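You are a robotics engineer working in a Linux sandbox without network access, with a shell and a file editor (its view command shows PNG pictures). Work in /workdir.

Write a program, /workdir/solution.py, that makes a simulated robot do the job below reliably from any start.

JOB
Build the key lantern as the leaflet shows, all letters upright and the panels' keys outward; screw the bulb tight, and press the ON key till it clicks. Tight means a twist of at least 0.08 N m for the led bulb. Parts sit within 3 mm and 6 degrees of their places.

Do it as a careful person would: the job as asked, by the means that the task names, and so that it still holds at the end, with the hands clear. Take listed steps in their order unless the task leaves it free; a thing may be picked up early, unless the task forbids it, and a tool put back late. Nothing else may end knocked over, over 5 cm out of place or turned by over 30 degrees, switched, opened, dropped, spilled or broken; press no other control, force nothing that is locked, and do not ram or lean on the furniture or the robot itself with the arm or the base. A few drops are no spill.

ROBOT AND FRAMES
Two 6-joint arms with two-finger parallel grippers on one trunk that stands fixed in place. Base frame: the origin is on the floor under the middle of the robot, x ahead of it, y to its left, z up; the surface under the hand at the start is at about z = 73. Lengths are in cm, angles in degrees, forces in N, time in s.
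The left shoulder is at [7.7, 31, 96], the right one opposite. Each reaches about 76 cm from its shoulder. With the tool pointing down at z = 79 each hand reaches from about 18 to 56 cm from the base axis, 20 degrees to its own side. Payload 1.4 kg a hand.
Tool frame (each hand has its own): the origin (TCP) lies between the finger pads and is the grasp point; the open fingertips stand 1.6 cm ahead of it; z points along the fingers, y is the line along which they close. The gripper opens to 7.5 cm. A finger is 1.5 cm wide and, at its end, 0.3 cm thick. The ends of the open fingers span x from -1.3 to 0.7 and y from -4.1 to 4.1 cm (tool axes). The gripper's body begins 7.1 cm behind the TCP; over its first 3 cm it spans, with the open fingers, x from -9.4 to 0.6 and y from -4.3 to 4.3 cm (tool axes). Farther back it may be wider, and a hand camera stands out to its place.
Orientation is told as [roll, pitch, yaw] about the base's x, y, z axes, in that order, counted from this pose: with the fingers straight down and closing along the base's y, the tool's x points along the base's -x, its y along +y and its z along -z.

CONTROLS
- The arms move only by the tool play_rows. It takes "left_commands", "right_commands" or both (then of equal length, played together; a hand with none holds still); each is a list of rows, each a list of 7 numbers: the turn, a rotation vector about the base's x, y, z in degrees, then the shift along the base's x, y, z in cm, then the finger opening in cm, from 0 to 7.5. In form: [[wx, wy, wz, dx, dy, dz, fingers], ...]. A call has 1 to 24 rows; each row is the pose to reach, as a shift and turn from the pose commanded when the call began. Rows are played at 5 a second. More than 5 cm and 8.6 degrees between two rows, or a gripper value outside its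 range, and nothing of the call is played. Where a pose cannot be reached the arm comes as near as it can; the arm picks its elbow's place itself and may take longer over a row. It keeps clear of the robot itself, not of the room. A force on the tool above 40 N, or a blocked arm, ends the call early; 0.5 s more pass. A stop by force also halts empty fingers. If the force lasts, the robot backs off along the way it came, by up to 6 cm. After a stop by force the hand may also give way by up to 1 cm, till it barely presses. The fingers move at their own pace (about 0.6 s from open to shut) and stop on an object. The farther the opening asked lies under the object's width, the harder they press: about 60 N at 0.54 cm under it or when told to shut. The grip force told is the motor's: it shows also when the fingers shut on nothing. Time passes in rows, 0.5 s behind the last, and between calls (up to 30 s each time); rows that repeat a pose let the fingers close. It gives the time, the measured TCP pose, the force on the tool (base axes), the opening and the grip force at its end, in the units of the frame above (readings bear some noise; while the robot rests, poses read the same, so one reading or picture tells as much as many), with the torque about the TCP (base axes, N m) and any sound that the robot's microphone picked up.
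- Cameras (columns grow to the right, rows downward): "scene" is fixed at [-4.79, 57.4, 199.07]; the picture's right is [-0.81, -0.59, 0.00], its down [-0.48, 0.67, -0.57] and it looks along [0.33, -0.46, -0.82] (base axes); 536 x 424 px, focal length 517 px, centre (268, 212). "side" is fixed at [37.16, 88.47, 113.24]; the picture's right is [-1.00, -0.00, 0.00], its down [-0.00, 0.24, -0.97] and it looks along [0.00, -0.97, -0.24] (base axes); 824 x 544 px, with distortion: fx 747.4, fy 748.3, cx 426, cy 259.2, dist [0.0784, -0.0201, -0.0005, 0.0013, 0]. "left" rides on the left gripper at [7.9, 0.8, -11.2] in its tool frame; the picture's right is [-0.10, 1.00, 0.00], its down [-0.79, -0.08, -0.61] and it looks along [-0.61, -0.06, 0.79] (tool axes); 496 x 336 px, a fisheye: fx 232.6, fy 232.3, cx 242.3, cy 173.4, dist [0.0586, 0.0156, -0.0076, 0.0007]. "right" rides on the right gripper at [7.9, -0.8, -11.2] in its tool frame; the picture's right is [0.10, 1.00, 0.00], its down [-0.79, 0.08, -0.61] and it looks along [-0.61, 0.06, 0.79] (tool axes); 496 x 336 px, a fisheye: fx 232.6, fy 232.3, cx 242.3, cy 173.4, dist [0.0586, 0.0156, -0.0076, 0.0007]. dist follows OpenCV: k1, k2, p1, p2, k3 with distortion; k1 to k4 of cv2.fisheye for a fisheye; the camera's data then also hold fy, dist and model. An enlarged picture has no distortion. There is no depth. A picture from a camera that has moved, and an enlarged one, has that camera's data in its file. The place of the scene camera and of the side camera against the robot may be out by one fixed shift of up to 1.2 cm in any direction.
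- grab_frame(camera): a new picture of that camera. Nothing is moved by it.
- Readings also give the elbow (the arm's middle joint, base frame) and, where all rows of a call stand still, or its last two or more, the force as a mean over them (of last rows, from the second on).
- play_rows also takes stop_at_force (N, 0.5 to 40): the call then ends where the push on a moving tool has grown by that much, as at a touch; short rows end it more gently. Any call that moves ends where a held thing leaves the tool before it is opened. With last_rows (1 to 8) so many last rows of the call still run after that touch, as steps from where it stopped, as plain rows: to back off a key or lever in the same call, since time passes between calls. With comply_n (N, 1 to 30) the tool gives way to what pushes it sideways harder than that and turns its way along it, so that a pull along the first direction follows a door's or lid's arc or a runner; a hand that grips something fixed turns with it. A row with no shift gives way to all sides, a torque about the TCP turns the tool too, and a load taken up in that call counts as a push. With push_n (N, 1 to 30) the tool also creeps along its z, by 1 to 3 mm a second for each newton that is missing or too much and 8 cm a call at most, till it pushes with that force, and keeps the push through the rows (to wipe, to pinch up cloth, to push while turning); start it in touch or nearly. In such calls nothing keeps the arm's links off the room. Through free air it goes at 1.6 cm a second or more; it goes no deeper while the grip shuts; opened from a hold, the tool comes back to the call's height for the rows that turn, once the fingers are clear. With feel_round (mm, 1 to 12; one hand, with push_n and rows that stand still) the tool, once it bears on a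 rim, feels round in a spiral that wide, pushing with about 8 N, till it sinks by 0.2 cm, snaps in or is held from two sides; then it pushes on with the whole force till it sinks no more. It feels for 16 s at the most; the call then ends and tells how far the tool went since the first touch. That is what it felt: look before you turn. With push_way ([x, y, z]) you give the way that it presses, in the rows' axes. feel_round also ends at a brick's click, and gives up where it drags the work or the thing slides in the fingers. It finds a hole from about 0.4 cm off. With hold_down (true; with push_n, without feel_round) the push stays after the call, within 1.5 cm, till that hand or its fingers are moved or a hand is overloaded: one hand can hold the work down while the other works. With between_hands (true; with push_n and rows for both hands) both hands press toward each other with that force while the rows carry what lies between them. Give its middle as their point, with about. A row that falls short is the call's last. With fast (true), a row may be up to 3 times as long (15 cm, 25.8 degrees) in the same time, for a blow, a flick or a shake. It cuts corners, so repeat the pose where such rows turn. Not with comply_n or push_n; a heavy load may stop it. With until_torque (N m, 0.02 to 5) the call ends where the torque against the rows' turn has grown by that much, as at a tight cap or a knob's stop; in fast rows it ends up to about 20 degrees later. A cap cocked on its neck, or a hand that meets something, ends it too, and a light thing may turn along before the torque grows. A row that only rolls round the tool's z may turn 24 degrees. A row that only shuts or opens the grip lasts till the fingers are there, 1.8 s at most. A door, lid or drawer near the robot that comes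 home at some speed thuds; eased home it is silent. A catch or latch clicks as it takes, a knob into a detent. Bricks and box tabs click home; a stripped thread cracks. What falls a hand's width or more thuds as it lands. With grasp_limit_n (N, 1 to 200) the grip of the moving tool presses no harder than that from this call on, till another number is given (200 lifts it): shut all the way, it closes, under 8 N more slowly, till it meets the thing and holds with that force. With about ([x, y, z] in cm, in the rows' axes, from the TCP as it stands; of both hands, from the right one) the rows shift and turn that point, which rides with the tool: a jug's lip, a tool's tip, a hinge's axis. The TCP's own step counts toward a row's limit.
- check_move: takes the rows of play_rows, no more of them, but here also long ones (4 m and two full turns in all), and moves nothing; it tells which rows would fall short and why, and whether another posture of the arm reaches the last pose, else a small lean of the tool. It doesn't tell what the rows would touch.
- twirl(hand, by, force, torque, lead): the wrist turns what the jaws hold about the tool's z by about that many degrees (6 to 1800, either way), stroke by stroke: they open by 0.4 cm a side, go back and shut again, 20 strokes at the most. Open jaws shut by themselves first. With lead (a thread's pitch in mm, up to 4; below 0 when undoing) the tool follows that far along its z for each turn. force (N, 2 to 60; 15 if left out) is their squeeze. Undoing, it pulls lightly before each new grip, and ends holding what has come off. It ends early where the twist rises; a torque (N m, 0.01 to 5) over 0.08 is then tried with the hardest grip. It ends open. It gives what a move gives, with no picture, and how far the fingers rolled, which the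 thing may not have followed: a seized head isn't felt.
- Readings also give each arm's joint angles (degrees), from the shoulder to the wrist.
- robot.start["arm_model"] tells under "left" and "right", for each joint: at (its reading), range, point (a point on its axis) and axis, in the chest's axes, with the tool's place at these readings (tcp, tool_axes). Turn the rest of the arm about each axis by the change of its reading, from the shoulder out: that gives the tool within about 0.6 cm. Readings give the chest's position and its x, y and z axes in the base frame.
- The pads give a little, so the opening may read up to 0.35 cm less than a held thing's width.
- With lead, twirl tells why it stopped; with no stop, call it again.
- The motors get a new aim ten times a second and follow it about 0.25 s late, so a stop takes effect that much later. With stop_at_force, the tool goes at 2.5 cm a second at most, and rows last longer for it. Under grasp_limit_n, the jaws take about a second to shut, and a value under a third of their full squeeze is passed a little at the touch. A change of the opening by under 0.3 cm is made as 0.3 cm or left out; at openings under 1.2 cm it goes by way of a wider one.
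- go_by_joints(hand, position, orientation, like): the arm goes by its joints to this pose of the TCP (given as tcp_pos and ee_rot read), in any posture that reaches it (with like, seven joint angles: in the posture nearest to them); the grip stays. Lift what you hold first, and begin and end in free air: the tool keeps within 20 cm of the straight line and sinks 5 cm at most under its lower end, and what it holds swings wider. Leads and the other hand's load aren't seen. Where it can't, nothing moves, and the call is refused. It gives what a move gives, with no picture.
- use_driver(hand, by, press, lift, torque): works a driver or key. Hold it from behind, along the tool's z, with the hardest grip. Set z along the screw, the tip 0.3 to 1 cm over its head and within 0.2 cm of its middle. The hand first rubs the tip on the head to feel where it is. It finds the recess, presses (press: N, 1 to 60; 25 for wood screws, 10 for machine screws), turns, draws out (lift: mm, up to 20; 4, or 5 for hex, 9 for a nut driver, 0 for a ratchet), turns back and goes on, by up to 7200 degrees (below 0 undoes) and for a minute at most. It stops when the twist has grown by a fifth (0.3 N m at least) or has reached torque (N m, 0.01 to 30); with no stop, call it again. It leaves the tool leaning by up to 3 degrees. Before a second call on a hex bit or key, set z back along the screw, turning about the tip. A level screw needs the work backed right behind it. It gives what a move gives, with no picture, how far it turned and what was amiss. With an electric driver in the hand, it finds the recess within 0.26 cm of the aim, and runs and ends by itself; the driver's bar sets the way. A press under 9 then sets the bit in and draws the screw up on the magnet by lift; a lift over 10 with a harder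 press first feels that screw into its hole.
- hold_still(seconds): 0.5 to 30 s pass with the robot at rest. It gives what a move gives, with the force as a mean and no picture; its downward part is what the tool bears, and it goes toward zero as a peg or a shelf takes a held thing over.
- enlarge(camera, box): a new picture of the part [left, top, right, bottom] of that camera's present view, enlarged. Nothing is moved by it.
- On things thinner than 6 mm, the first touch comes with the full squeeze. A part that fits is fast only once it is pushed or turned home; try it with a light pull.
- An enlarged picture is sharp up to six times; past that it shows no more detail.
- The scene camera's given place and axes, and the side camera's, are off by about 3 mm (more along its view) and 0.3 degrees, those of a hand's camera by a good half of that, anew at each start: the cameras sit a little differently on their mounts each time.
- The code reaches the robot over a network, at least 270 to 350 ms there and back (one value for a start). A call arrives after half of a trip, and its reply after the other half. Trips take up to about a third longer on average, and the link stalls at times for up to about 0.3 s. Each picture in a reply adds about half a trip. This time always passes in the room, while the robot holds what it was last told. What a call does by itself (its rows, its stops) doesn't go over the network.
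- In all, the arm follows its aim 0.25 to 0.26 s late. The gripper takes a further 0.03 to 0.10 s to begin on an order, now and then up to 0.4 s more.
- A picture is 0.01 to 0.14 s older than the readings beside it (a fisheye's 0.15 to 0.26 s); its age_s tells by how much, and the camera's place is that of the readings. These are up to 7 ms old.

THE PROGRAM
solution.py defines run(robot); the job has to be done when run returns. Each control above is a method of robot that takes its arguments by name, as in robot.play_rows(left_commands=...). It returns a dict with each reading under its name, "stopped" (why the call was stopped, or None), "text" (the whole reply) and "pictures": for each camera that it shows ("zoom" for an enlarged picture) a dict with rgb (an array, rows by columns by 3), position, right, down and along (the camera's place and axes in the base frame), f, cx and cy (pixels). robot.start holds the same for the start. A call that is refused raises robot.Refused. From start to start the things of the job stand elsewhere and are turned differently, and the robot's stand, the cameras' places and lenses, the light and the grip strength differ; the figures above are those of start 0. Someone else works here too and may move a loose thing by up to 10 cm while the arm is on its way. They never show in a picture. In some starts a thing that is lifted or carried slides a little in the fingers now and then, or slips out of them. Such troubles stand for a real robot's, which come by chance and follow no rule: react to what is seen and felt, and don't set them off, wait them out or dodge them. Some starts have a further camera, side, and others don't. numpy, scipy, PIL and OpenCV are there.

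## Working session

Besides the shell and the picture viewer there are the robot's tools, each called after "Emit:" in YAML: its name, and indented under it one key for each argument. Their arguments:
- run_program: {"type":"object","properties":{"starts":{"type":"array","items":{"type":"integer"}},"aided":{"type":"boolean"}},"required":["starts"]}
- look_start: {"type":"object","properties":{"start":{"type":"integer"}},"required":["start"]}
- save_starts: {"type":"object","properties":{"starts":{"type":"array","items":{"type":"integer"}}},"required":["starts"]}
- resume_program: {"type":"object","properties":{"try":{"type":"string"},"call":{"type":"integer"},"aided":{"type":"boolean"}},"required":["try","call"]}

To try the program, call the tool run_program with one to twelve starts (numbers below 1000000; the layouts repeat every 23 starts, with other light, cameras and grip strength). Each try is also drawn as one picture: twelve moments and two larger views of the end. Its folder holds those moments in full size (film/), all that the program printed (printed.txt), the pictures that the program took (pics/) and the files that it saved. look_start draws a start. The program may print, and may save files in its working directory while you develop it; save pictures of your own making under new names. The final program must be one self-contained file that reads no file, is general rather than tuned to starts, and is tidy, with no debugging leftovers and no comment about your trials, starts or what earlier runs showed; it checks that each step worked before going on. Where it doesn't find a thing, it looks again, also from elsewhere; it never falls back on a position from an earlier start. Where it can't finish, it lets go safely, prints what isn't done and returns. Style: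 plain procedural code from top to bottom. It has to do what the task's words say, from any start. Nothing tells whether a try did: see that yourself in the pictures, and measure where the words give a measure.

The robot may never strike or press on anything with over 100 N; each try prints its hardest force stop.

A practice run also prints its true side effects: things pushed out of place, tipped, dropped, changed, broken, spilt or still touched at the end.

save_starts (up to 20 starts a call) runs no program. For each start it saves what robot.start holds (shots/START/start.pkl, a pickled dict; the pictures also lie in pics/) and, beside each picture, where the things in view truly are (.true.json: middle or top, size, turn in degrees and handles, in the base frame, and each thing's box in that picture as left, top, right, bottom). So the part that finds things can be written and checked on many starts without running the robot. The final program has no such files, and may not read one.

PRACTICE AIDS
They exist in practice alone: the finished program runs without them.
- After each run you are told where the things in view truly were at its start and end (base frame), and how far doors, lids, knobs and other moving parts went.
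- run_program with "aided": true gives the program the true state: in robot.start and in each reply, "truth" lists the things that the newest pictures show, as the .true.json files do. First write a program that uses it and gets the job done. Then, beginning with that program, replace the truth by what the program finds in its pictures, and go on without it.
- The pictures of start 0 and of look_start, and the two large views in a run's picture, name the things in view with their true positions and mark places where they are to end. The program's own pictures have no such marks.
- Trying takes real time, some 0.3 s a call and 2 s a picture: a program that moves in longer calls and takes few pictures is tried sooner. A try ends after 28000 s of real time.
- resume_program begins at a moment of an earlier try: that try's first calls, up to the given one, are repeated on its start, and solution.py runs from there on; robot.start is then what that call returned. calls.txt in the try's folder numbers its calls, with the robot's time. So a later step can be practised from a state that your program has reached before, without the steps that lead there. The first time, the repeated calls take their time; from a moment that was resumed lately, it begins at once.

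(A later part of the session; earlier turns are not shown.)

```bash
cd /workdir; cat dev/top.py; cd dev; OMP_NUM_THREADS=1 python3 top.py 4 6 7 10 20 23 30 35; cat ../src/20_shapes.py
```

```text
"""top.py SEED[:k] ... : top views of dry-run states (k-th trouble, default the layout)"""
from lib import *
def picture(s,title,centre=None,k=6.5):
    set_state(s); W=np.full((460,640,3),255,np.uint8); c=np.array([46,-10.]) if centre is None else centre
    px=lambda p:np.c_[320-(p[:,1]-c[1])*k,230-(p[:,0]-c[0])*k]
    col={'keycap':(255,0,0),'bulb':(0,0,255),'tube':(0,160,200),'frame':(120,60,0),'roof':(220,140,0),'plinth':(90,0,90)}
    for n in things():
        L=carry(where(n),outlines(SHAPES[n],carry(inverse(where(n)),[where(n)[:3,3]+(.01,0,300)])[0]).reshape(-1,3))
        for a,b in px(L).reshape(-1,2,2): cv2.line(W,tuple(a.astype(int).tolist()),tuple(b.astype(int).tolist()),col.get(n,(90,120,90)),1,cv2.LINE_AA)
    for h in HANDS:
        C,R=arm_balls(h,joints_now(h),world.arms[h].width)
        for p,r in zip(px(C),R): cv2.circle(W,tuple(p.astype(int).tolist()),int(r*k),(200,200,200),1)
    cv2.putText(W,title,(3,14),0,.45,(0,0,0),1,cv2.LINE_AA); return W
if __name__=='__main__':
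    ims=[]
    for a in sys.argv[1:]:
        first,tr=pickle.load(open('/tmp/dry/%s.pkl'%a.split(':')[0],'rb')); e=tr[int(a.split(':')[1]) if ':' in a else 0]
        set_state(e[3]); n=e[1]; print(a,n,e[2],world.parents[n],middle_of(n),round(tilt_of(where(n))))
        ims.append(picture(e[3],f'{a} {n}: {e[2]}',middle_of(n)[:2],12))
    sheet(ims,3)
4 keycap no way to bring the keycap to its place None [ 53.38 -36.66  74.6 ] 0
6 keycap no way to bring the keycap to its place None [ 61.4  -46.72  74.18] 28
7 keycap no way to bring the keycap to its place None [ 58.58 -32.2   74.6 ] 0
10 keycap no way to bring the keycap to its place None [ 50.6  -34.43  74.6 ] 0
20 keycap no way to bring the keycap to its place None [ 60.5  -25.85  74.6 ] 0
23 keycap no way to bring the keycap to its place None [ 54.3  -41.17  74.6 ] 0
30 keycap no way to bring the keycap to its place None [ 59.67 -39.28  73.9 ] 93
35 keycap no way to bring the keycap to its place None [ 53.29 -31.96  74.6 ] 0

# ---------------------------------------------------------------- shapes
# A shape holds lists of: lines (sharp edges), cones and balls (round outlines), hulls (what hides things),
# bounds (what a hand must not hit) and spots (points of a known colour).

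def shape(*parts, **own):
    keys = ("lines", "cones", "balls", "hulls", "bounds", "spots")
    return {key: [item for part in parts + (own,) for item in part.get(key, [])] for key in keys}


def oblong(width, depth, z, x=0.0, y=0.0):
    return np.array([[x + a * width / 2, y + b * depth / 2, z] for a, b in ((1, 1), (-1, 1), (-1, -1), (1, -1))])


def square(side, z, x=0.0, y=0.0):
    return oblong(side, side, z, x, y)


def circle(radius, z, x=0.0, y=0.0, count=24):
    angles = np.linspace(0, 2 * np.pi, count, endpoint=False)
    return np.c_[x + radius * np.cos(angles), y + radius * np.sin(angles), np.full(count, z)]


def wires(*rings):
    """The edges round each ring and from each ring to the next."""
    pairs = [(ring, np.roll(ring, 1, 0)) for ring in rings] + list(zip(rings, rings[1:]))
    return {"lines": [line for pair in pairs for line in np.stack(pair, 1)]}


def hull(*rings):
    return {"hulls": [np.unique(ConvexHull(np.concatenate(rings)).equations.round(6), axis=0)]}


def bound(*rings, rounded=False):
    low, high = np.concatenate(rings).min(0), np.concatenate(rings).max(0)
    half = (high - low) / 2
    return {"bounds": [np.r_[low + half, (0, 0, half[2], half[0]) if rounded else (*half, 0)]]}


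def block(*rings):
    return shape(wires(*rings), hull(*rings), bound(*rings))


def lathe(*profile, x=0.0, y=0.0, rims=True):
    """A convex turned body from (radius, z) pairs."""
    rings = [circle(radius, z, x, y) for radius, z in profile]
    return shape(*[wires(ring) for ring in rings if rims], hull(*rings), bound(*rings, rounded=True),
                 cones=[(x, y, *low, *high) for low, high in zip(profile, profile[1:])])


def spots(colour, weight, *points):
    return {"spots": [(colour, weight, np.concatenate(points))]}


def around(ring, count=3):
    """Points spread along a ring's sides."""
    return np.concatenate([ring + share * (np.roll(ring, 1, 0) - ring) for share in np.arange(count) / count])


def plinth_shape(width=14.0, depth=17.2, height=3.0, hole=1.06, bore=0.71, socket=1.3, socket_top=2.22,
                 collar=2.16, collar_top=0.8, chamfer=0.2, housing=1.5, housing_top=0.5, stem=0.5, stem_top=0.95):
    top = oblong(width, depth, 0, 0, -1.6)
    return shape(
        block(top - (0, 0, height), top), *[wires(square(hole, 0, x, y)) for x, y, _ in square(10, 0)],
        lathe((collar, 0), (collar, collar_top - chamfer), (collar - chamfer, collar_top)),
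        lathe((socket, collar_top), (socket, socket_top)), wires(circle(bore, socket_top)),
        block(square(housing, 0, *SWITCH), square(housing, housing_top, *SWITCH)),
        block(square(stem, housing_top, *SWITCH), square(stem, stem_top, *SWITCH)),
        spots("walnut", 0.7, around(oblong(12.5, 15.5, 0, 0, -1.6), 5), around(square(7, 0))),
        spots("white", 0.3, circle(1, socket_top, count=8)),
        spots("walnut", -0.5, around(oblong(17, 20.2, -1.5, 0, -1.6), 5)))


def board_shape(width=25.0, depth=24.0, height=0.9):
    return shape(block(oblong(width, depth, -height), oblong(width, depth, 0)),
                 spots("green", 1, around(oblong(23.5, 22.5, 0), 10)),
                 spots("green", -1, around(oblong(27, 26, 0), 10)))


def post_board_shape(length=21.0, width=2.8, height=2.1, y=8.73):
    rack = oblong(length, width, height, 0, y)
    return shape(board_shape(), block(rack * (1, 1, 0), rack), spots("green", -0.6, around(rack, 6)),
                 spots("green", 0.3, around(oblong(18, 3, 0, 0, 3), 5)))


def panel_board_shape(span=5.03, rail=0.74, length=18.9, height=3.0, x=7.5, y=-6.0, ring=1.6, bore=0.73, top=1.43):
    rails = [oblong(rail, length, height, -5 + side * span) for side in (-1, 1)]
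    sheets = [oblong(7, 0, z, -5, row) for row in PANEL_ROWS for z in (9, 10.5)]
    return shape(board_shape(), *[block(rail * (1, 1, 0), rail) for rail in rails],
                 lathe((ring, 0), (ring, top), x=x, y=y), wires(circle(bore, top, x, y)),
                 spots("yellow", 0.7, *sheets), spots("green", -0.3, circle(1.2, top, x, y, 8)))


def post_shape(side=1.8, height=11.2, groove=0.49, floor=0.37, peg=0.71, peg_top=12.33, tip=0.35, chamfer=0.19,
               tenon=1.0, tenon_end=-2.0):
    """The origin is at the foot of the body, and the grooves face +x and +y."""
    s, g, f = side / 2, groove / 2, floor
    section = np.array([(-s, -s, 0), (s, -s, 0), (s, -g, 0), (f, -g, 0), (f, g, 0), (s, g, 0), (s, s, 0),
                        (g, s, 0), (g, f, 0), (-g, f, 0), (-g, s, 0), (-s, s, 0)])
    pieces = [(-s, f, -s, f), (-s, s, -s, -g), (-s, -g, -s, s), (g, s, g, s)]
    return shape(
        wires(section, section + (0, 0, height)), bound(section, section + (0, 0, height)),
        *[hull(list(itertools.product(piece[:2], piece[2:], (0, height)))) for piece in pieces],
        block(square(peg, height), square(peg, peg_top - chamfer), square(tip, peg_top)),
        block(square(tenon - 2 * chamfer, tenon_end), square(tenon, tenon_end + chamfer), square(tenon, 0)),
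        spots("beech", 1, np.outer(np.arange(-1.7, 12.3, 0.8), (0, 0, 1)), *[square(1.1, z) for z in (0.5, 5.5, 10.7)]),
        spots("beech", -1, *[square(4.4, z) for z in (1, 5, 10)], np.outer((-3, -2.6, -2.3, 12.6, 12.9, 13.3), (0, 0, 1))))


def panel_shape(width=9.1, height=11.0, thick=0.41, pitch=1.92, row=1.71, key=1.745, face=1.325, rise=0.965):
    """The origin is at the middle of the lower edge, and the keys face -y."""
    def rim(beyond):
        return carry(turn(x=90), around(oblong(width + 2 * beyond, height + 2 * beyond, 0, 0, height / 2), 8))

    keys = [carry(shift((i - 1.5) * pitch, -thick / 2, row + j * pitch) @ turn(x=90), [square(key, 0), square(face, rise)])
            for i in range(4) for j in range(4)]
    return shape(block(oblong(width, thick, 0), oblong(width, thick, height)), bound(*np.concatenate(keys)),
                 *[shape(wires(*rings), hull(*rings)) for rings in keys],
                 spots("yellow", 1, rim(-0.3), oblong(6, 0, 9.5), oblong(2, 0, 9.5)), spots("yellow", -0.7, rim(0.4), rim(1)))


def frame_shape(side=12.6, height=1.18, window=7.2, hole=0.78):
    bar = oblong(side, (side - window) / 2, 0, 0, (side + window) / 4)
    bars = [carry(quarter, [bar, bar + (0, 0, height)]) for quarter in QUARTERS]
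    return shape(wires(square(side, 0), square(side, height)), wires(square(window, 0), square(window, height)),
                 *[wires(square(hole, height, x, y)) for x, y, _ in square(10, 0)],
                 *[shape(hull(*rings), bound(*rings)) for rings in bars],
                 spots("walnut", 1, around(square(11.5, height), 5), around(square(8.3, height), 4)),
                 spots("walnut", -0.5, around(square(4.5, 0.6))), spots("walnut", -0.5, around(square(15, 0.6), 5)))


def roof_shape(side=8.24, edge=0.34, top=7.63, height=0.67, plug=7.0, depth=0.7, stem=0.5, neck=1.5, knob=0.9, crown=2.6):
    """The origin is under the plate, where it rests on the frame."""
    return shape(block(square(side, 0), square(side, edge), square(top, height)),
                 block(square(plug, -depth), square(plug, 0)), lathe((stem, height), (stem, neck)),
                 lathe((knob, neck), (knob, crown - 0.2), (knob - 0.2, crown)),
                 spots("beech", 0.5, around(square(6.8, height), 4), around(square(4, height))),
                 spots("brass", 0.5, circle(0.5, 2, count=8)), spots("beech", -0.4, around(square(10, 0), 4)),
                 spots("brass", -0.5, circle(2, 1, count=8)))


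def tube_shape(outer=2.5, inner=2.2, height=8.0):
    """The origin is at the middle."""
    ends = (-height / 2, height / 2)
    return shape(lathe(*[(outer, z) for z in ends]), *[wires(circle(inner, z)) for z in ends],
                 spots("white", 1, *[circle(2.2, z, count=8) for z in (-3.6, -1.2, 1.2, 3.6)]),
                 spots("white", -0.8, *[circle(4.2, z, count=8) for z in (-5.2, 0, 5.2)]))


def bulb_shape(globe=1.75, waist=1.3, waist_z=-1.25, neck=0.72, neck_z=-2.48, base=0.66, base_z=-3.73, tip=0.3, end=-4.05):
    """The origin is at the middle of the globe, and the screw base points along -z."""
    rings = [circle(globe * np.cos(angle), globe * np.sin(angle), count=10) for angle in np.linspace(-1.2, 1.2, 5)]
    return shape(hull(*rings), bound(*rings, rounded=True), {"balls": [globe]},
                 lathe((neck, neck_z), (waist, waist_z), rims=False), wires(circle(neck, neck_z)),
                 lathe((tip, end), (base, base_z), (base, neck_z), rims=False), wires(circle(base, base_z)),
                 spots("white", 0.7, circle(1.2, 0, count=8), circle(0.5, 1.1, count=4)),
                 spots("white", 0.3, circle(0.3, -2.3, count=4)),
                 spots("white", -1, circle(3, 0, count=8), circle(1.5, 2.7, count=4), circle(2, -3, count=4)))


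def keycap_shape(side=1.75, waist=0.92, top=1.485, height=1.37, mouth=0.85, tall=0.643, o_x=-0.313, o_wide=0.617,
                 n_x=0.328, n_wide=0.516, pen=0.124):
    """The origin is at the middle of the underside, and the word ON stands upright along +y."""
    a, b, c = n_wide / 2, tall / 2, n_wide / 2 - pen
    letter_n = np.array([(-a, -b), (-c, -b), (-c, b - 0.2), (c, -b), (a, -b), (a, b), (c, b), (c, 0.2 - b), (-c, b), (-a, b)])
    letter_o = [circle(1, 0, count=12) * (o_wide / 2 - inset, b - inset, 0) + (o_x, 0, height) for inset in (0, pen)]
    return shape(block(square(side, 0), square(side, waist), square(top, height)), wires(square(mouth, 0)),
                 *[wires(ring) for ring in letter_o],
                 wires(np.c_[letter_n + (n_x, 0), np.full(10, height)]),
                 spots("red", 1, square(1.3, 0.2), square(1.1, 0.9), around(square(0.6, 0.5))),
                 spots("red", -1, circle(2, 0.7, count=8), square(2, -0.9), square(2, 2.3)))


def leaflet_shape(width=42.0, length=29.7):
    """The origin is at the middle of the lower edge, and the print faces -y."""
    sheet, low = oblong(width, 0.2, 0, 0, 0.1), [(x, 0, z) for x in (-1, 1) for z in (1, 3, 5, 7, 9)]
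    return shape(wires(np.r_[sheet[2:], sheet[:1:-1] + (0, 0, length)]), hull(sheet, sheet + (0, 0, length)),
                 bound(sheet, sheet + (0, 3, length)),
                 spots("white", 1, np.linspace((-20, 0, 0.6), (20, 0, 0.6), 14), np.multiply(low, (20.3, 1, 1))),
                 spots("white", -1, np.linspace((-20, -1, -0.5), (20, -1, -0.5), 14), np.multiply(low, (22, 1, 1))))


def hand_hulls(opening):
    """What the fingers and the palm hide, in the tool's frame."""
    x, z, thick = np.transpose([(0.75, 1.7, 0.4), (-0.55, 1.7, 0.4), (-1.4, 0.7, 0.6), (-4.8, -2.3, 1.9),
                                (0.75, -4.5, 2.8), (-7, -4.5, 2.8)])
    inner = np.full(len(x), opening / 2 - 0.12)
    sides = [hull(np.c_[x, side * inner, z], np.c_[x, side * (opening / 2 + thick), z]) for side in (-1, 1)]
    return shape(*sides, hull(*[oblong(10.4, max(opening + 5.8, 8.8), z, -4.4) for z in (-3.9, -14)]))["hulls"]


SWITCH = (0.0, -8.5)
PANEL_ROWS = (-8.1, -2.7, 2.7, 8.1)
POSTS = [f"post {number}" for number in range(1, 5)]
PANELS = [f"panel {number}" for number in range(1, 5)]
SHAPES = {"plinth": plinth_shape(), "post board": post_board_shape(), "panel board": panel_board_shape(),
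          "keycap": keycap_shape(), "bulb": bulb_shape(), "tube": tube_shape(), "frame": frame_shape(),
          "roof": roof_shape(), "leaflet": leaflet_shape(),
          **dict.fromkeys(POSTS, post_shape()), **dict.fromkeys(PANELS, panel_shape())}
SUPPORTS = ("plinth", "post board", "panel board")
STANDING = (*SUPPORTS, "leaflet")
LOOSE = ("keycap", "bulb", "tube", "frame", "roof")
RACKED = (*POSTS, *PANELS)

# The ways a thing can rest on a level top, and by how many degrees it may be tilted out of them.
RESTS = {"plinth": ([shift(z=3.2)], 0.1), "post board": ([shift(z=0.9)], 0.1), "panel board": ([shift(z=0.9)], 0.1),
         "leaflet": ([turn(x=-27)], 1), "frame": ([shift()], 3), "roof": ([shift(z=0.7), shift(z=2.2) @ turn(x=152)], 7),
         "keycap": ([shift(), shift(z=0.9) @ turn(x=90), shift(z=0.5) @ turn(x=35), shift(z=1.35) @ turn(x=180)], 9),
         "bulb": ([shift(z=1.75) @ turn(x=72), shift(z=4)], 12),
         "tube": ([shift(z=z) @ turn(x=tilt) for z, tilt in ((4, 0), (4.3, 30), (4, 60), (2.5, 90))], 10),
         **dict.fromkeys(POSTS, ([shift(z=0.9) @ turn(x=90)], 7)),
         **dict.fromkeys(PANELS, ([shift(z=0.2) @ turn(x=-90), shift(z=1.17) @ turn(x=90)], 6))}


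def kind(name):
    return name.rstrip(" 1234")
```

```bash
cd /workdir; cat src/90_skills.py
```

```text
# ---------------------------------------------------------------- taking and putting

# For each part: the height over its seat at which it first meets something, the height under which it is
# surely guided, and the force that pushes it home.
FITS = {"keycap": (0.5, 0.25, 2), "bulb": (0.5, 0.3, 2), "tube": (0.8, 0.4, 5), "post": (2.0, 1.55, 6),
        "panel": (12.35, 10.8, 3), "frame": (1.15, 0.6, 6), "roof": (0.7, 0.35, 3)}
THREAD, PITCH = 0.9, 0.3  # how far the bulb screws down, and how far in one turn


def glance(hand, name):
    """Measures a thing that stands still, and those round it, from where the hand is. Returns the quality."""
    view = photograph(hand, middle_of(name), size_of(name) + 3)
    review(view, name)
    quality = refit(view, name, 0.4, 0.05)
    if name == "keycap":
        read_letters(view)
    return quality


def gripping(hand, name):
    """Whether the fingers stand as far apart as a thing is wide. A panel may also be held across all its keys."""
    widths = [GRIPS[kind(name)].width] + [7.3] * (name in PANELS)
    return any(max(width - 0.5, 0.2) < world.arms[hand].width < width + 0.3 for width in widths)


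def check_hold(hand, name):
    """Measures how a thing sits in the fingers, where it may slide. Tells whether it and the plinth were made out."""
    if not gripping(hand, name):
        raise Trouble(f"the {name} is not in the fingers")
    view = photograph(hand, (middle_of(name) + where(name)[:3, 3]) / 2, size_of(name) + 5)
    utmost = (0.4, 15, 0.5) if kind(name) in ("keycap", "post", "panel") else 15  # the pads keep flat sides in line
    quality = refit(view, name, (0.2, 0.8, 0.3), (0.08, 0.01, 0.08), where(hand), utmost)
    return "plinth" in review(view) and quality > 0.45


def foot_of(name):
    """Points round the lowest part of a thing."""
    points = carry(where(name), skin(np.array(SHAPES[name]["bounds"]) + (0, 0, 0, 0.1, 0.1, 0.1, 0)))
    return points[points[:, 2] < points[:, 2].min() + 1.5]


def foot_doubt(name):
    """How unsure the place of a thing's foot over the plinth is, and the level direction in which it is surest."""
    moves = (adjoint(shift(*-foot_of(name).mean(0))) @ (sensitivity(name) - sensitivity("plinth")))[3:5]
    doubts, ways = np.linalg.eigh(moves @ world.covariance @ moves.T)
    return np.sqrt(doubts[1]), np.r_[ways[:, 0], 0]


def second_look(hand, name):
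    """Measures with the other hand's camera how a thing hangs over the plinth. Tells whether the plinth is in its place."""
    other, found = OTHER[hand], True
    angle, length = (8, 0.1) if name == "bulb" else ((1, 5, 2), (0.4, 0.05, 0.4))
    loosen(name, angle, length, where(hand))
    check_hold(hand, name)
    for look in range(3):
        doubt, way = foot_doubt(name)
        report("doubt", name, None, [doubt, *way[:2]])
        if look and doubt < 0.1 or not found:
            break
        target = (middle_of(name) + foot_of(name).mean(0)) / 2
        try:
            go_and_view(other, target, 19 + size_of(name), np.outer((1, -1), way) + (0, 0, 0.7), foot_of(name))
        except Trouble:
            break
        view = photograph(other, target, 7 + size_of(name))
        found, before = "plinth" in review(view), snapshot()
        swings = where(hand) @ shift(z=0.5) @ turn(y=range(-45, 46, 15)) @ shift(z=-0.5) @ world.poses[name]
        quality, evidence = match(view, [name])
        near = snapshot() if quality > 0.5 else before
        restore(before)
        result = recognise(view, name, swings, angle, length, hand)
        report("swings", name, view, [quality, evidence, *result])
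        if result[0] < 0.55 or result[1] < 1.1 * evidence + 1.5:
            restore(near)
        report("second", name, view, [*(world.poses[name] @ inverse(before[0][name]))[:3, 3], *turn_of(world.poses[name] @ inverse(before[0][name]))])
    park(other)
    return found


def tool_for(name, pose):
    """The tool's pose that has a held thing at a pose."""
    return pose @ inverse(world.poses[name])


def go_to(hand, tool, opening=None):
    joints, margin = reach(hand, tool)
    if margin < 0:
        raise Trouble(f"the {hand} arm cannot reach")
    if not children(OTHER[hand]):
        park(OTHER[hand])
    travel(hand, joints, opening)


def close_on(name, plan, force):
    """Closes the fingers on a thing, which turns into line with them."""
    hand = plan.hand
    fingers(hand, 0, force)
    off = inverse(where(name) @ plan.tool) @ where(hand)
    report("closed", name, None, [world.arms[hand].width, *off[:3, 3], *turn_of(off)])
    if not gripping(hand, name):
        fingers(hand, plan.opening)
        lift(hand, RISES[kind(name)][0], plan.along)
        raise Trouble(f"the fingers missed the {name}")
    if world.parents[name] not in HANDS:
        world.notes["origin"] = world.parents[name], world.poses[name]
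    world.notes.update(askew=plan.askew, tried=[])
    held = plan.held @ shift(off[0, 3], 0, off[2, 3]) @ turn(y=turn_of(off)[1])
    assume(name, hand, inverse(held), (0.7, 2, 1.5), (0.15, 0.05, 0.15), where(hand))


def grip(name, plan, force):
    """Comes to a thing as planned and grips it."""
    hand, above = plan.hand, RISES[kind(name)][0]
    world.notes["tried"].append(where(name) @ plan.tool)
    go_to(hand, backed(where(name) @ plan.tool, above, plan.along), plan.opening)
    look_round(hand, name)
    for height in (0.6 * above, 0):
        before = where(name)
        shown = in_sight(hand, carry(before, skin(SHAPES[name]["bounds"])), skip=[name]).mean() > 0.4
        gone = glance(hand, name) < 0.5 and shown
        if gone or name != "bulb" and norm(turn_of(inverse(before) @ where(name))[:2 + (name != "tube")]) > 8:
            raise Trouble(f"the {name} is not as it was")
        settle(hand, backed(where(name) @ plan.tool, height, plan.along))
    if norm((where(name) @ plan.tool - where(hand))[:3, 3]) > 0.9:
        lift(hand, above, plan.along)
        raise Trouble(f"the {hand} hand does not get to the {name}")
    close_on(name, plan, force)


def take(name, plan):
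    """Grips a thing as planned and lifts it, out of its seat if it is in one."""
    above, rise = RISES[kind(name)]
    if world.parents[name] == "plinth":
        above = max(above, rise - misfit(name, SEATS[kind(name)][0])[2, 3])
    grip(name, plan, GRIPS[kind(name)].force)
    lift(plan.hand, above + 2 * plan.along)
    check_hold(plan.hand, name)


def let_go(hand, name, parent, pose, angle, length):
    """Opens the fingers and lifts the hand off a thing, which settles into about a pose on a parent."""
    grips = GRIPS[kind(name)]
    fingers(hand, max(grips.width, world.arms[hand].width) + 2 * grips.gaps[-1])
    assume(name, parent, pose, angle, length)
    lift(hand, RISES[kind(name)][0])


def lower(hand, name, pose):
    """Brings a held thing down until it stands at a pose."""
    go_to(hand, tool_for(name, shift(z=RISES[kind(name)][0]) @ pose))
    look_round(hand, name)
    check_hold(hand, name)
    settle(hand, tool_for(name, shift(z=0.7) @ pose))
    straight(hand, tool_for(name, shift(z=-0.15) @ pose), 0.3)


def put_down(hand, name, pose, settled, parent=None):
    """Sets a held thing down and looks how it has come to rest."""
    lower(hand, name, where(parent) @ pose)
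    let_go(hand, name, parent, settled, (0.1, 0.1, 2) if name == "plinth" else 4, (0.3, 0.3, 0.05))
    examine(name)


def regrip(hand, name, held):
    """Stands a panel on the table, lets the loosened fingers turn to another grip while they steady it, and lifts it."""
    poses = stopovers(name, STOPS["panel"][0], hand, held[None])[0]
    turning = between(inverse(world.poses[name]), held, np.linspace(0, 1, 4))
    costs = settings(name, hand, poses, turning, RISES["panel"][0], obstacles(None, [name])).sum(1)
    if not np.isfinite(costs).any():
        raise Trouble(f"no place to change the grip on the {name}")
    pose = poses[costs.argmin()]
    report("regrip", name, None, [*pose[:3, 3], yaw_of(pose), costs.min(), *tilt_of(turning[[0, -1]] @ DOWN)])
    lower(hand, name, pose)
    fingers(hand, 1.3)
    assume(name, None, shift(*where(name)[:2, 3], pose[2, 3]) @ turn(z=yaw_of(where(name))), 1, 0.2)
    straight(hand, where(name) @ held)
    close_on(name, taking(hand, held, held, 2), GRIPS["panel"].force)
    lift(hand, RISES["panel"][0])
    check_hold(hand, name)


def show(hand, name):
    """Holds a post or panel before the other hand's camera, until it is clear which way round it is."""
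    other, sides = OTHER[hand], [(0, -1, 0)] if name in PANELS else square(1.4, 0)
    for _ in range(4):
        tools = camera_tools(other, (0, 0, 5.5), 24, np.array(sides), 0.25, 300)
        eyes = (tools @ world.poses[CAMERAS[other]])[:, :3, 3]
        blocked = unit(eyes - (0, 0, 5.5)) @ inverse(world.poses[name])[:3, 2] < -0.3
        tool, best = meeting(hand, name, tools, np.where(blocked, np.inf, 0), 7.5)
        go_to(hand, tool)
        go_to(other, where(name) @ tools[best], 7.5)
        view, saved = photograph(other, middle_of(name), size_of(name) + 3), snapshot()
        quality, _, lead = recognise(view, name, where(name) @ LIKENESSES[kind(name)], 4, 0.4, hand)
        report("show", name, view, [quality, lead])
        if quality < 0.55:
            restore(saved)
        elif lead > 4:
            return
    raise Trouble(f"cannot make out how the {name} is held")


def hand_over(hand, name, goals):
    """Passes a post or panel to the other hand, in a grip that takes it to a goal, or else in one to pass it back."""
    other, grips, spares = OTHER[hand], GRIPS[kind(name)], RESCUES[kind(name)]
    if world.arms[hand].width < 7:  # a panel that is held across its keys has been seen from the front
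        show(hand, name)
    straight_on = np.flatnonzero((norm(spares.tools - spares.poses, axis=(1, 2)) < 0.01) & (spares.openings < 7))
    held, opening = np.r_[grips.poses, spares.poses[straight_on]], grips.width + 2.2
    costs = grips.costs + finishings(name, other, goals, grips.poses, obstacles(None, [name])).min(0)
    tool, best = meeting(hand, name, held, np.r_[costs, 120 + spares.costs[straight_on]], opening)
    go_to(hand, tool)
    check_hold(hand, name)
    grip(name, taking(other, held[best], held[best], opening, best >= len(costs), True), grips.force)
    fingers(hand, world.arms[hand].width + 2.2)
    lift(hand, 4.5, True)
    park(hand)
    check_hold(other, name)


def misfit(name, seat):
    """A thing's pose against a seat, in the plinth's axes about the seat."""
    centre = shift(*seat[:3, 3])
    return inverse(where("plinth") @ centre) @ where(name) @ inverse(seat) @ centre


def offsets(name, seat):
    """How far the lowest points of a thing lie from their places in a seat, in the plinth's axes."""
    points = skin(SHAPES[name]["bounds"])
    points = points[carry(seat, points)[:, 2] < carry(seat, points)[:, 2].min() + 0.1]
    return carry(inverse(where("plinth")) @ where(name), points) - carry(seat, points)


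def seat_of(name, seats):
    """The seat that a thing sits in, if any."""
    for seat in seats if known(name) and world.parents[name] == "plinth" else ():
        off, angles = offsets(name, seat), turn_of(misfit(name, seat))
        if name in ("bulb", "tube"):
            off, angles = misfit(name, seat)[None, :3, 3], tilt_of(misfit(name, seat))
            off[:, 2] -= np.clip(off[:, 2], -THREAD * (name == "bulb"), 0)
        if norm(off.mean(0)[:2]) < 0.45 and np.abs(off[:, 2]).max() < 0.33 and norm(angles) < 5 + 10 * (name == "bulb"):
            return seat
    return None


def note(tag, name, seat):
    m = offsets(name, seat)
    report(tag, name, None, [*m.mean(0)[:2], m[:, 2].max(), *turn_of(misfit(name, seat))])


def bear(hand, name, seat, heights, down, aside=(0, 0)):
    """Leads a held thing through heights over its seat, while it pushes down and aside. Returns the height it has."""
    poses = where("plinth") @ shift(z=heights) @ seat
    path, margin = reach(hand, tool_for(name, poses))
    if margin.min() < 0:
        raise Trouble(f"the {hand} arm cannot reach")
    forces = np.c_[np.broadcast_to(aside, (len(path), 2)), -np.broadcast_to(down, len(path))] @ where("plinth")[:3, :3].T
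    pushes = [give(hand, path[-1], force, poses[-1][:3, 3]) for force in forces]
    play(hand, aims_for(hand, path) + bearing(hand, path[-1]) + pushes)
    if not gripping(hand, name):
        raise Trouble(f"the {name} is not in the fingers")
    return offsets(name, seat)[:, 2].max()


def enter(hand, name, seat, stray):
    """Brings a held thing from above into the mouth of its seat, aiming a little astray. Tells whether it got in."""
    first, guided, _ = FITS[kind(name)]
    aim = shift(*random.normal(size=2) * stray) @ seat
    for height in (0.8, 0.5):
        if not check_hold(hand, name) and not stray:
            return False
        settle(hand, tool_for(name, where("plinth") @ shift(z=first + height) @ aim), 0.12)
    note("hover", name, seat)
    heights = np.r_[np.linspace(first + 0.35, guided - 0.2, 5 + int(4 * (first - guided))), np.full(3, guided - 0.2)]
    height = bear(hand, name, aim, heights, np.r_[np.zeros(len(heights) - 4), 0.3, 0.7, 1, 1])
    note("landed", name, seat)
    for tries in range(3):
        renew_slack(hand, np.full(6, 6))
        check_hold(hand, name)
        off = offsets(name, seat)
        note("seen", name, seat)
        if height < guided - 0.2 or off[:, 2].max() < guided:
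            return norm(off[:, :2], axis=1).max() < 0.8
        if tries == 2 or height > guided + 1.1 or name == "bulb":
            return False
        nudges = np.outer((0.4, 0.7, 1, 1.3, 1.6, 1.8, 1, 0, 0), -unit(off.mean(0)[:2]))
        height = bear(hand, name, seat, np.full(len(nudges), guided - 0.2), 1.0, nudges)
        note("nudged", name, seat)


def rocking(force, count):
    """Level forces that circle twice, growing and fading."""
    turns = np.linspace(0, 4 * np.pi, count)
    return force * np.sin(turns / 4)[:, None] * np.c_[np.cos(turns), np.sin(turns)]


def sink(hand, name, seat):
    """Pushes a held thing down its seat, rocking it where it sticks. Tells whether it got home."""
    force, height, sticking = FITS[kind(name)][2], offsets(name, seat)[:, 2].max(), 0
    while sticking < 3:
        goal = max(height - 2.8, 0)
        if sticking:
            height = bear(hand, name, seat, np.full(17, goal), force, rocking(1.2, 17))
        else:
            heights = np.r_[np.linspace(height, goal, 2 + int(1.5 * height - 1.5 * goal)), np.full(4 * (goal == 0), goal)]
            height = bear(hand, name, seat, heights, np.where(heights > 0, 0.7, force))
        note("sunk", name, seat)
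        if goal == 0 and height < 0.3:
            relax(hand)
            return height > -0.55
        sticking = sticking + 1 if height > goal + 1 or goal == 0 else 0
    return False


def insert(hand, name, seat):
    """Lowers a held thing into a seat, pushes it home and lets go."""
    go_to(hand, tool_for(name, where("plinth") @ shift(z=RISES[kind(name)][1]) @ seat))
    lowest = None
    for attempt in range(6):
        if (attempt % 2 or attempt == 0 and name in PANELS or name == "bulb") and not second_look(hand, name):
            if lowest is not None:  # the thing has caught in its seat, and the plinth hangs on it
                straight(hand, lowest, 0.5)
                let_go(hand, name, "plinth", seat, 0.7, 0.08)
            raise Trouble("the plinth is not as it was")
        try:
            if enter(hand, name, seat, 0.03 * attempt) and sink(hand, name, seat):
                return let_go(hand, name, "plinth", seat, 0.7, 0.08)
        finally:
            if name in children(hand) and gripping(hand, name):
                height = offsets(name, seat)[:, 2].min()
                lowest = where(hand) if height < FITS[kind(name)][1] + 0.1 else None
                lift(hand, max(RISES[kind(name)][1] - height, 0))
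    raise Trouble(f"the {name} does not go into its place")


def deliver(hand, name, seats, direct):
    """Takes a held thing into the easiest of some seats, or on the way there to a stopover or the other hand."""
    held, goals, scene = inverse(world.poses[name])[None], where("plinth") @ seats, obstacles(None, [name])
    costs = finishings(name, hand, goals, held, scene)[:, 0] + (0 if direct and not world.notes["askew"] else np.inf)
    report("onward", name, None, costs.min().round())
    if name in RACKED and np.isinf(costs.min()):
        return hand_over(hand, name, goals)
    for _ in range((costs.min() > 60 and name in LOOSE) * (1 + 3 * np.isinf(costs.min()))):
        poses, settled, (totals,) = detours(name, goals, scene, [(hand, held, 0)])
        if totals.min(initial=np.inf) < costs.min():
            report("stopover", name, None, [*poses[totals.argmin(), :3, 3], totals.min()])
            return put_down(hand, name, poses[totals.argmin()], settled[totals.argmin()])
    if not np.isfinite(costs.min()):
        raise Trouble(f"the {hand} hand finds no place for the {name}")
    if name in PANELS:
        changes = regrips(name, hand, goals, scene)[int(held[0, 1, 1] > 0), costs.argmin()]
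        if np.isclose(changes.min(), costs.min()):
            regrip(hand, name, GRIPS["panel"].poses[changes.argmin()])
    insert(hand, name, seats[costs.argmin()])


def move(name, seats, direct=True):
    """Moves a thing once: into a seat, or to a stopover on the way there. Returns the hand that did it."""
    if world.parents[name] not in HANDS:
        take(name, plan_pick(name, where("plinth") @ seats, direct))
    hand = world.parents[name]
    deliver(hand, name, seats, direct)
    return hand


def put_back(hand, name):
    """Sets a held thing down where it was taken."""
    parent, pose = world.notes["origin"]
    put_down(hand, name, pose, pose, parent)


# ---------------------------------------------------------------- the snap and the screw

def press_key():
    """Grips the ON key from above where the arm is stiffest, and presses it harder and harder until it clicks."""
    tools, scene, options = where("keycap") @ PRESSES, obstacles(None, ["keycap"]), []
    for hand in HANDS:
        for held, joints, cost in zip(PRESSES, reach(hand, tools)[0], efforts(hand, tools, 2.5, 3.15, scene)):
            sag = give(hand, joints, np.array([0, 0, 1]), middle_of("keycap"))
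            options.append((cost + 5 * sag ** 2 @ STIFFNESS, taking(hand, held, held, 3.15)))
    plan = min(options, key=lambda option: option[0])[1]
    report("press", None, None, (plan.hand, round(tilt_of(plan.tool @ DOWN))))
    grip("keycap", plan, 200)
    world.notes["heard"] = ""
    seat = inverse(where("plinth")) @ where("keycap")
    for force in (12, 18, 23, 27, 0, 15, 22, 28):
        forces = np.r_[np.linspace(max(force - 6, 0), force, 4), np.full(9, force)]
        bear(plan.hand, "keycap", seat, np.zeros(13), forces, rocking(1.5, 13))
        clicked = "snap" in world.notes["heard"] or "click" in world.notes["heard"]
        report("pressed", None, None, (force, clicked, world.notes["reply"][plan.hand + "_force"], world.notes["reply"]["stopped"]))
        if clicked:
            break
    relax(plan.hand)
    let_go(plan.hand, "keycap", "plinth", seat @ shift(z=-0.05), 0.7, 0.1)
    glance(plan.hand, "keycap")
    note("pressed", "keycap", SEATS["keycap"][0])
    if not clicked:
        raise Trouble("the ON key has not clicked")


def turning_tools(height, angles, pitch=PITCH):
    """Upright grips on the bulb, turned clockwise by some angles and down its thread."""
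    heights = height - pitch * (angles - angles[0]) / 360
    return where("plinth") @ SEATS["bulb"][0] @ shift(z=heights) @ turn(z=-angles) @ DOWN @ shift(z=-0.3)


def longest_stroke():
    """The hand that can turn the bulb farthest in one go, and the angles of that stroke."""
    angles, scene, strokes = np.arange(0, 720, 8), obstacles(None, ["bulb"]), []
    for hand in HANDS:
        easy = efforts(hand, turning_tools(-THREAD, angles, 0), 4, 5.2, scene) < 25
        strokes += [(hand, angles[first:first + np.argmin(np.r_[easy[first:first + 24], False])]) for first in range(45)]
    hand, angles = max(strokes, key=lambda stroke: len(stroke[1]))
    if len(angles) < 6:
        raise Trouble("no hand can turn the bulb")
    return hand, angles


def twist(hand, height, angles):
    """Turns the gripped bulb. Returns the torque at the end, or infinity where a torque stopped the turn."""
    path = reach(hand, turning_tools(height, angles))[0]
    push = give(hand, path[-1], np.array([0, 0, -2]), where(hand)[:3, 3])
    aims = aims_for(hand, np.r_[path[1:], path[-1:], path[-1:]]) + push
    return np.inf if play(hand, aims, until_torque=0.25) else world.notes["reply"][f"{hand}_torque"][2]


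def screw_bulb():
    """Screws the bulb down stroke by stroke, until it is low and resists a further turn."""
    hand, angles = longest_stroke()
    go_to(hand, turning_tools(3.5, angles)[0], 5.2)
    heights = []
    for _ in range(2500 // (angles[-1] - angles[0])):
        loosen("plinth", (0, 0, 1), (0.1, 0.1, 0))
        loosen("bulb", 0.2, (0.03, 0.03, 0.15))
        if glance(hand, "bulb") < 0.5 or seat_of("bulb", SEATS["bulb"]) is None:
            raise Trouble("the bulb is not in its socket")
        heights.append(misfit("bulb", SEATS["bulb"][0])[2, 3])
        if len(heights) * (angles[-1] - angles[0]) > 900 and heights[-1] > -0.15:
            break
        settle(hand, turning_tools(heights[-1], angles)[0])
        fingers(hand, 0, 16)
        if not gripping(hand, "bulb"):
            break
        torque = twist(hand, heights[-1], angles[:-1])
        turned = np.interp(yaw_of(turning_tools(0, angles)[0] @ inverse(where(hand))) % 360, (0, 300, 360), (0, 300, 0))
        got, height = angles[0] + turned, heights[-1] - PITCH * turned / 360
        further = twist(hand, height, got + np.array([0, 4, 8, 10])) if torque > 0.12 else 0
        report("stroke", "bulb", None, [heights[-1], got - angles[0], torque, further])
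        fingers(hand, 5.2)
        drive(hand, reach(hand, shift(z=0.3) @ turning_tools(heights[-1], angles[angles <= got][::-1], 0))[0])
        if further > 0.17 and height < 0.3 - THREAD:
            lift(hand, 4)
            return
    fingers(hand, 5.2)
    lift(hand, 4)
    raise Trouble("the bulb is not tight")
```

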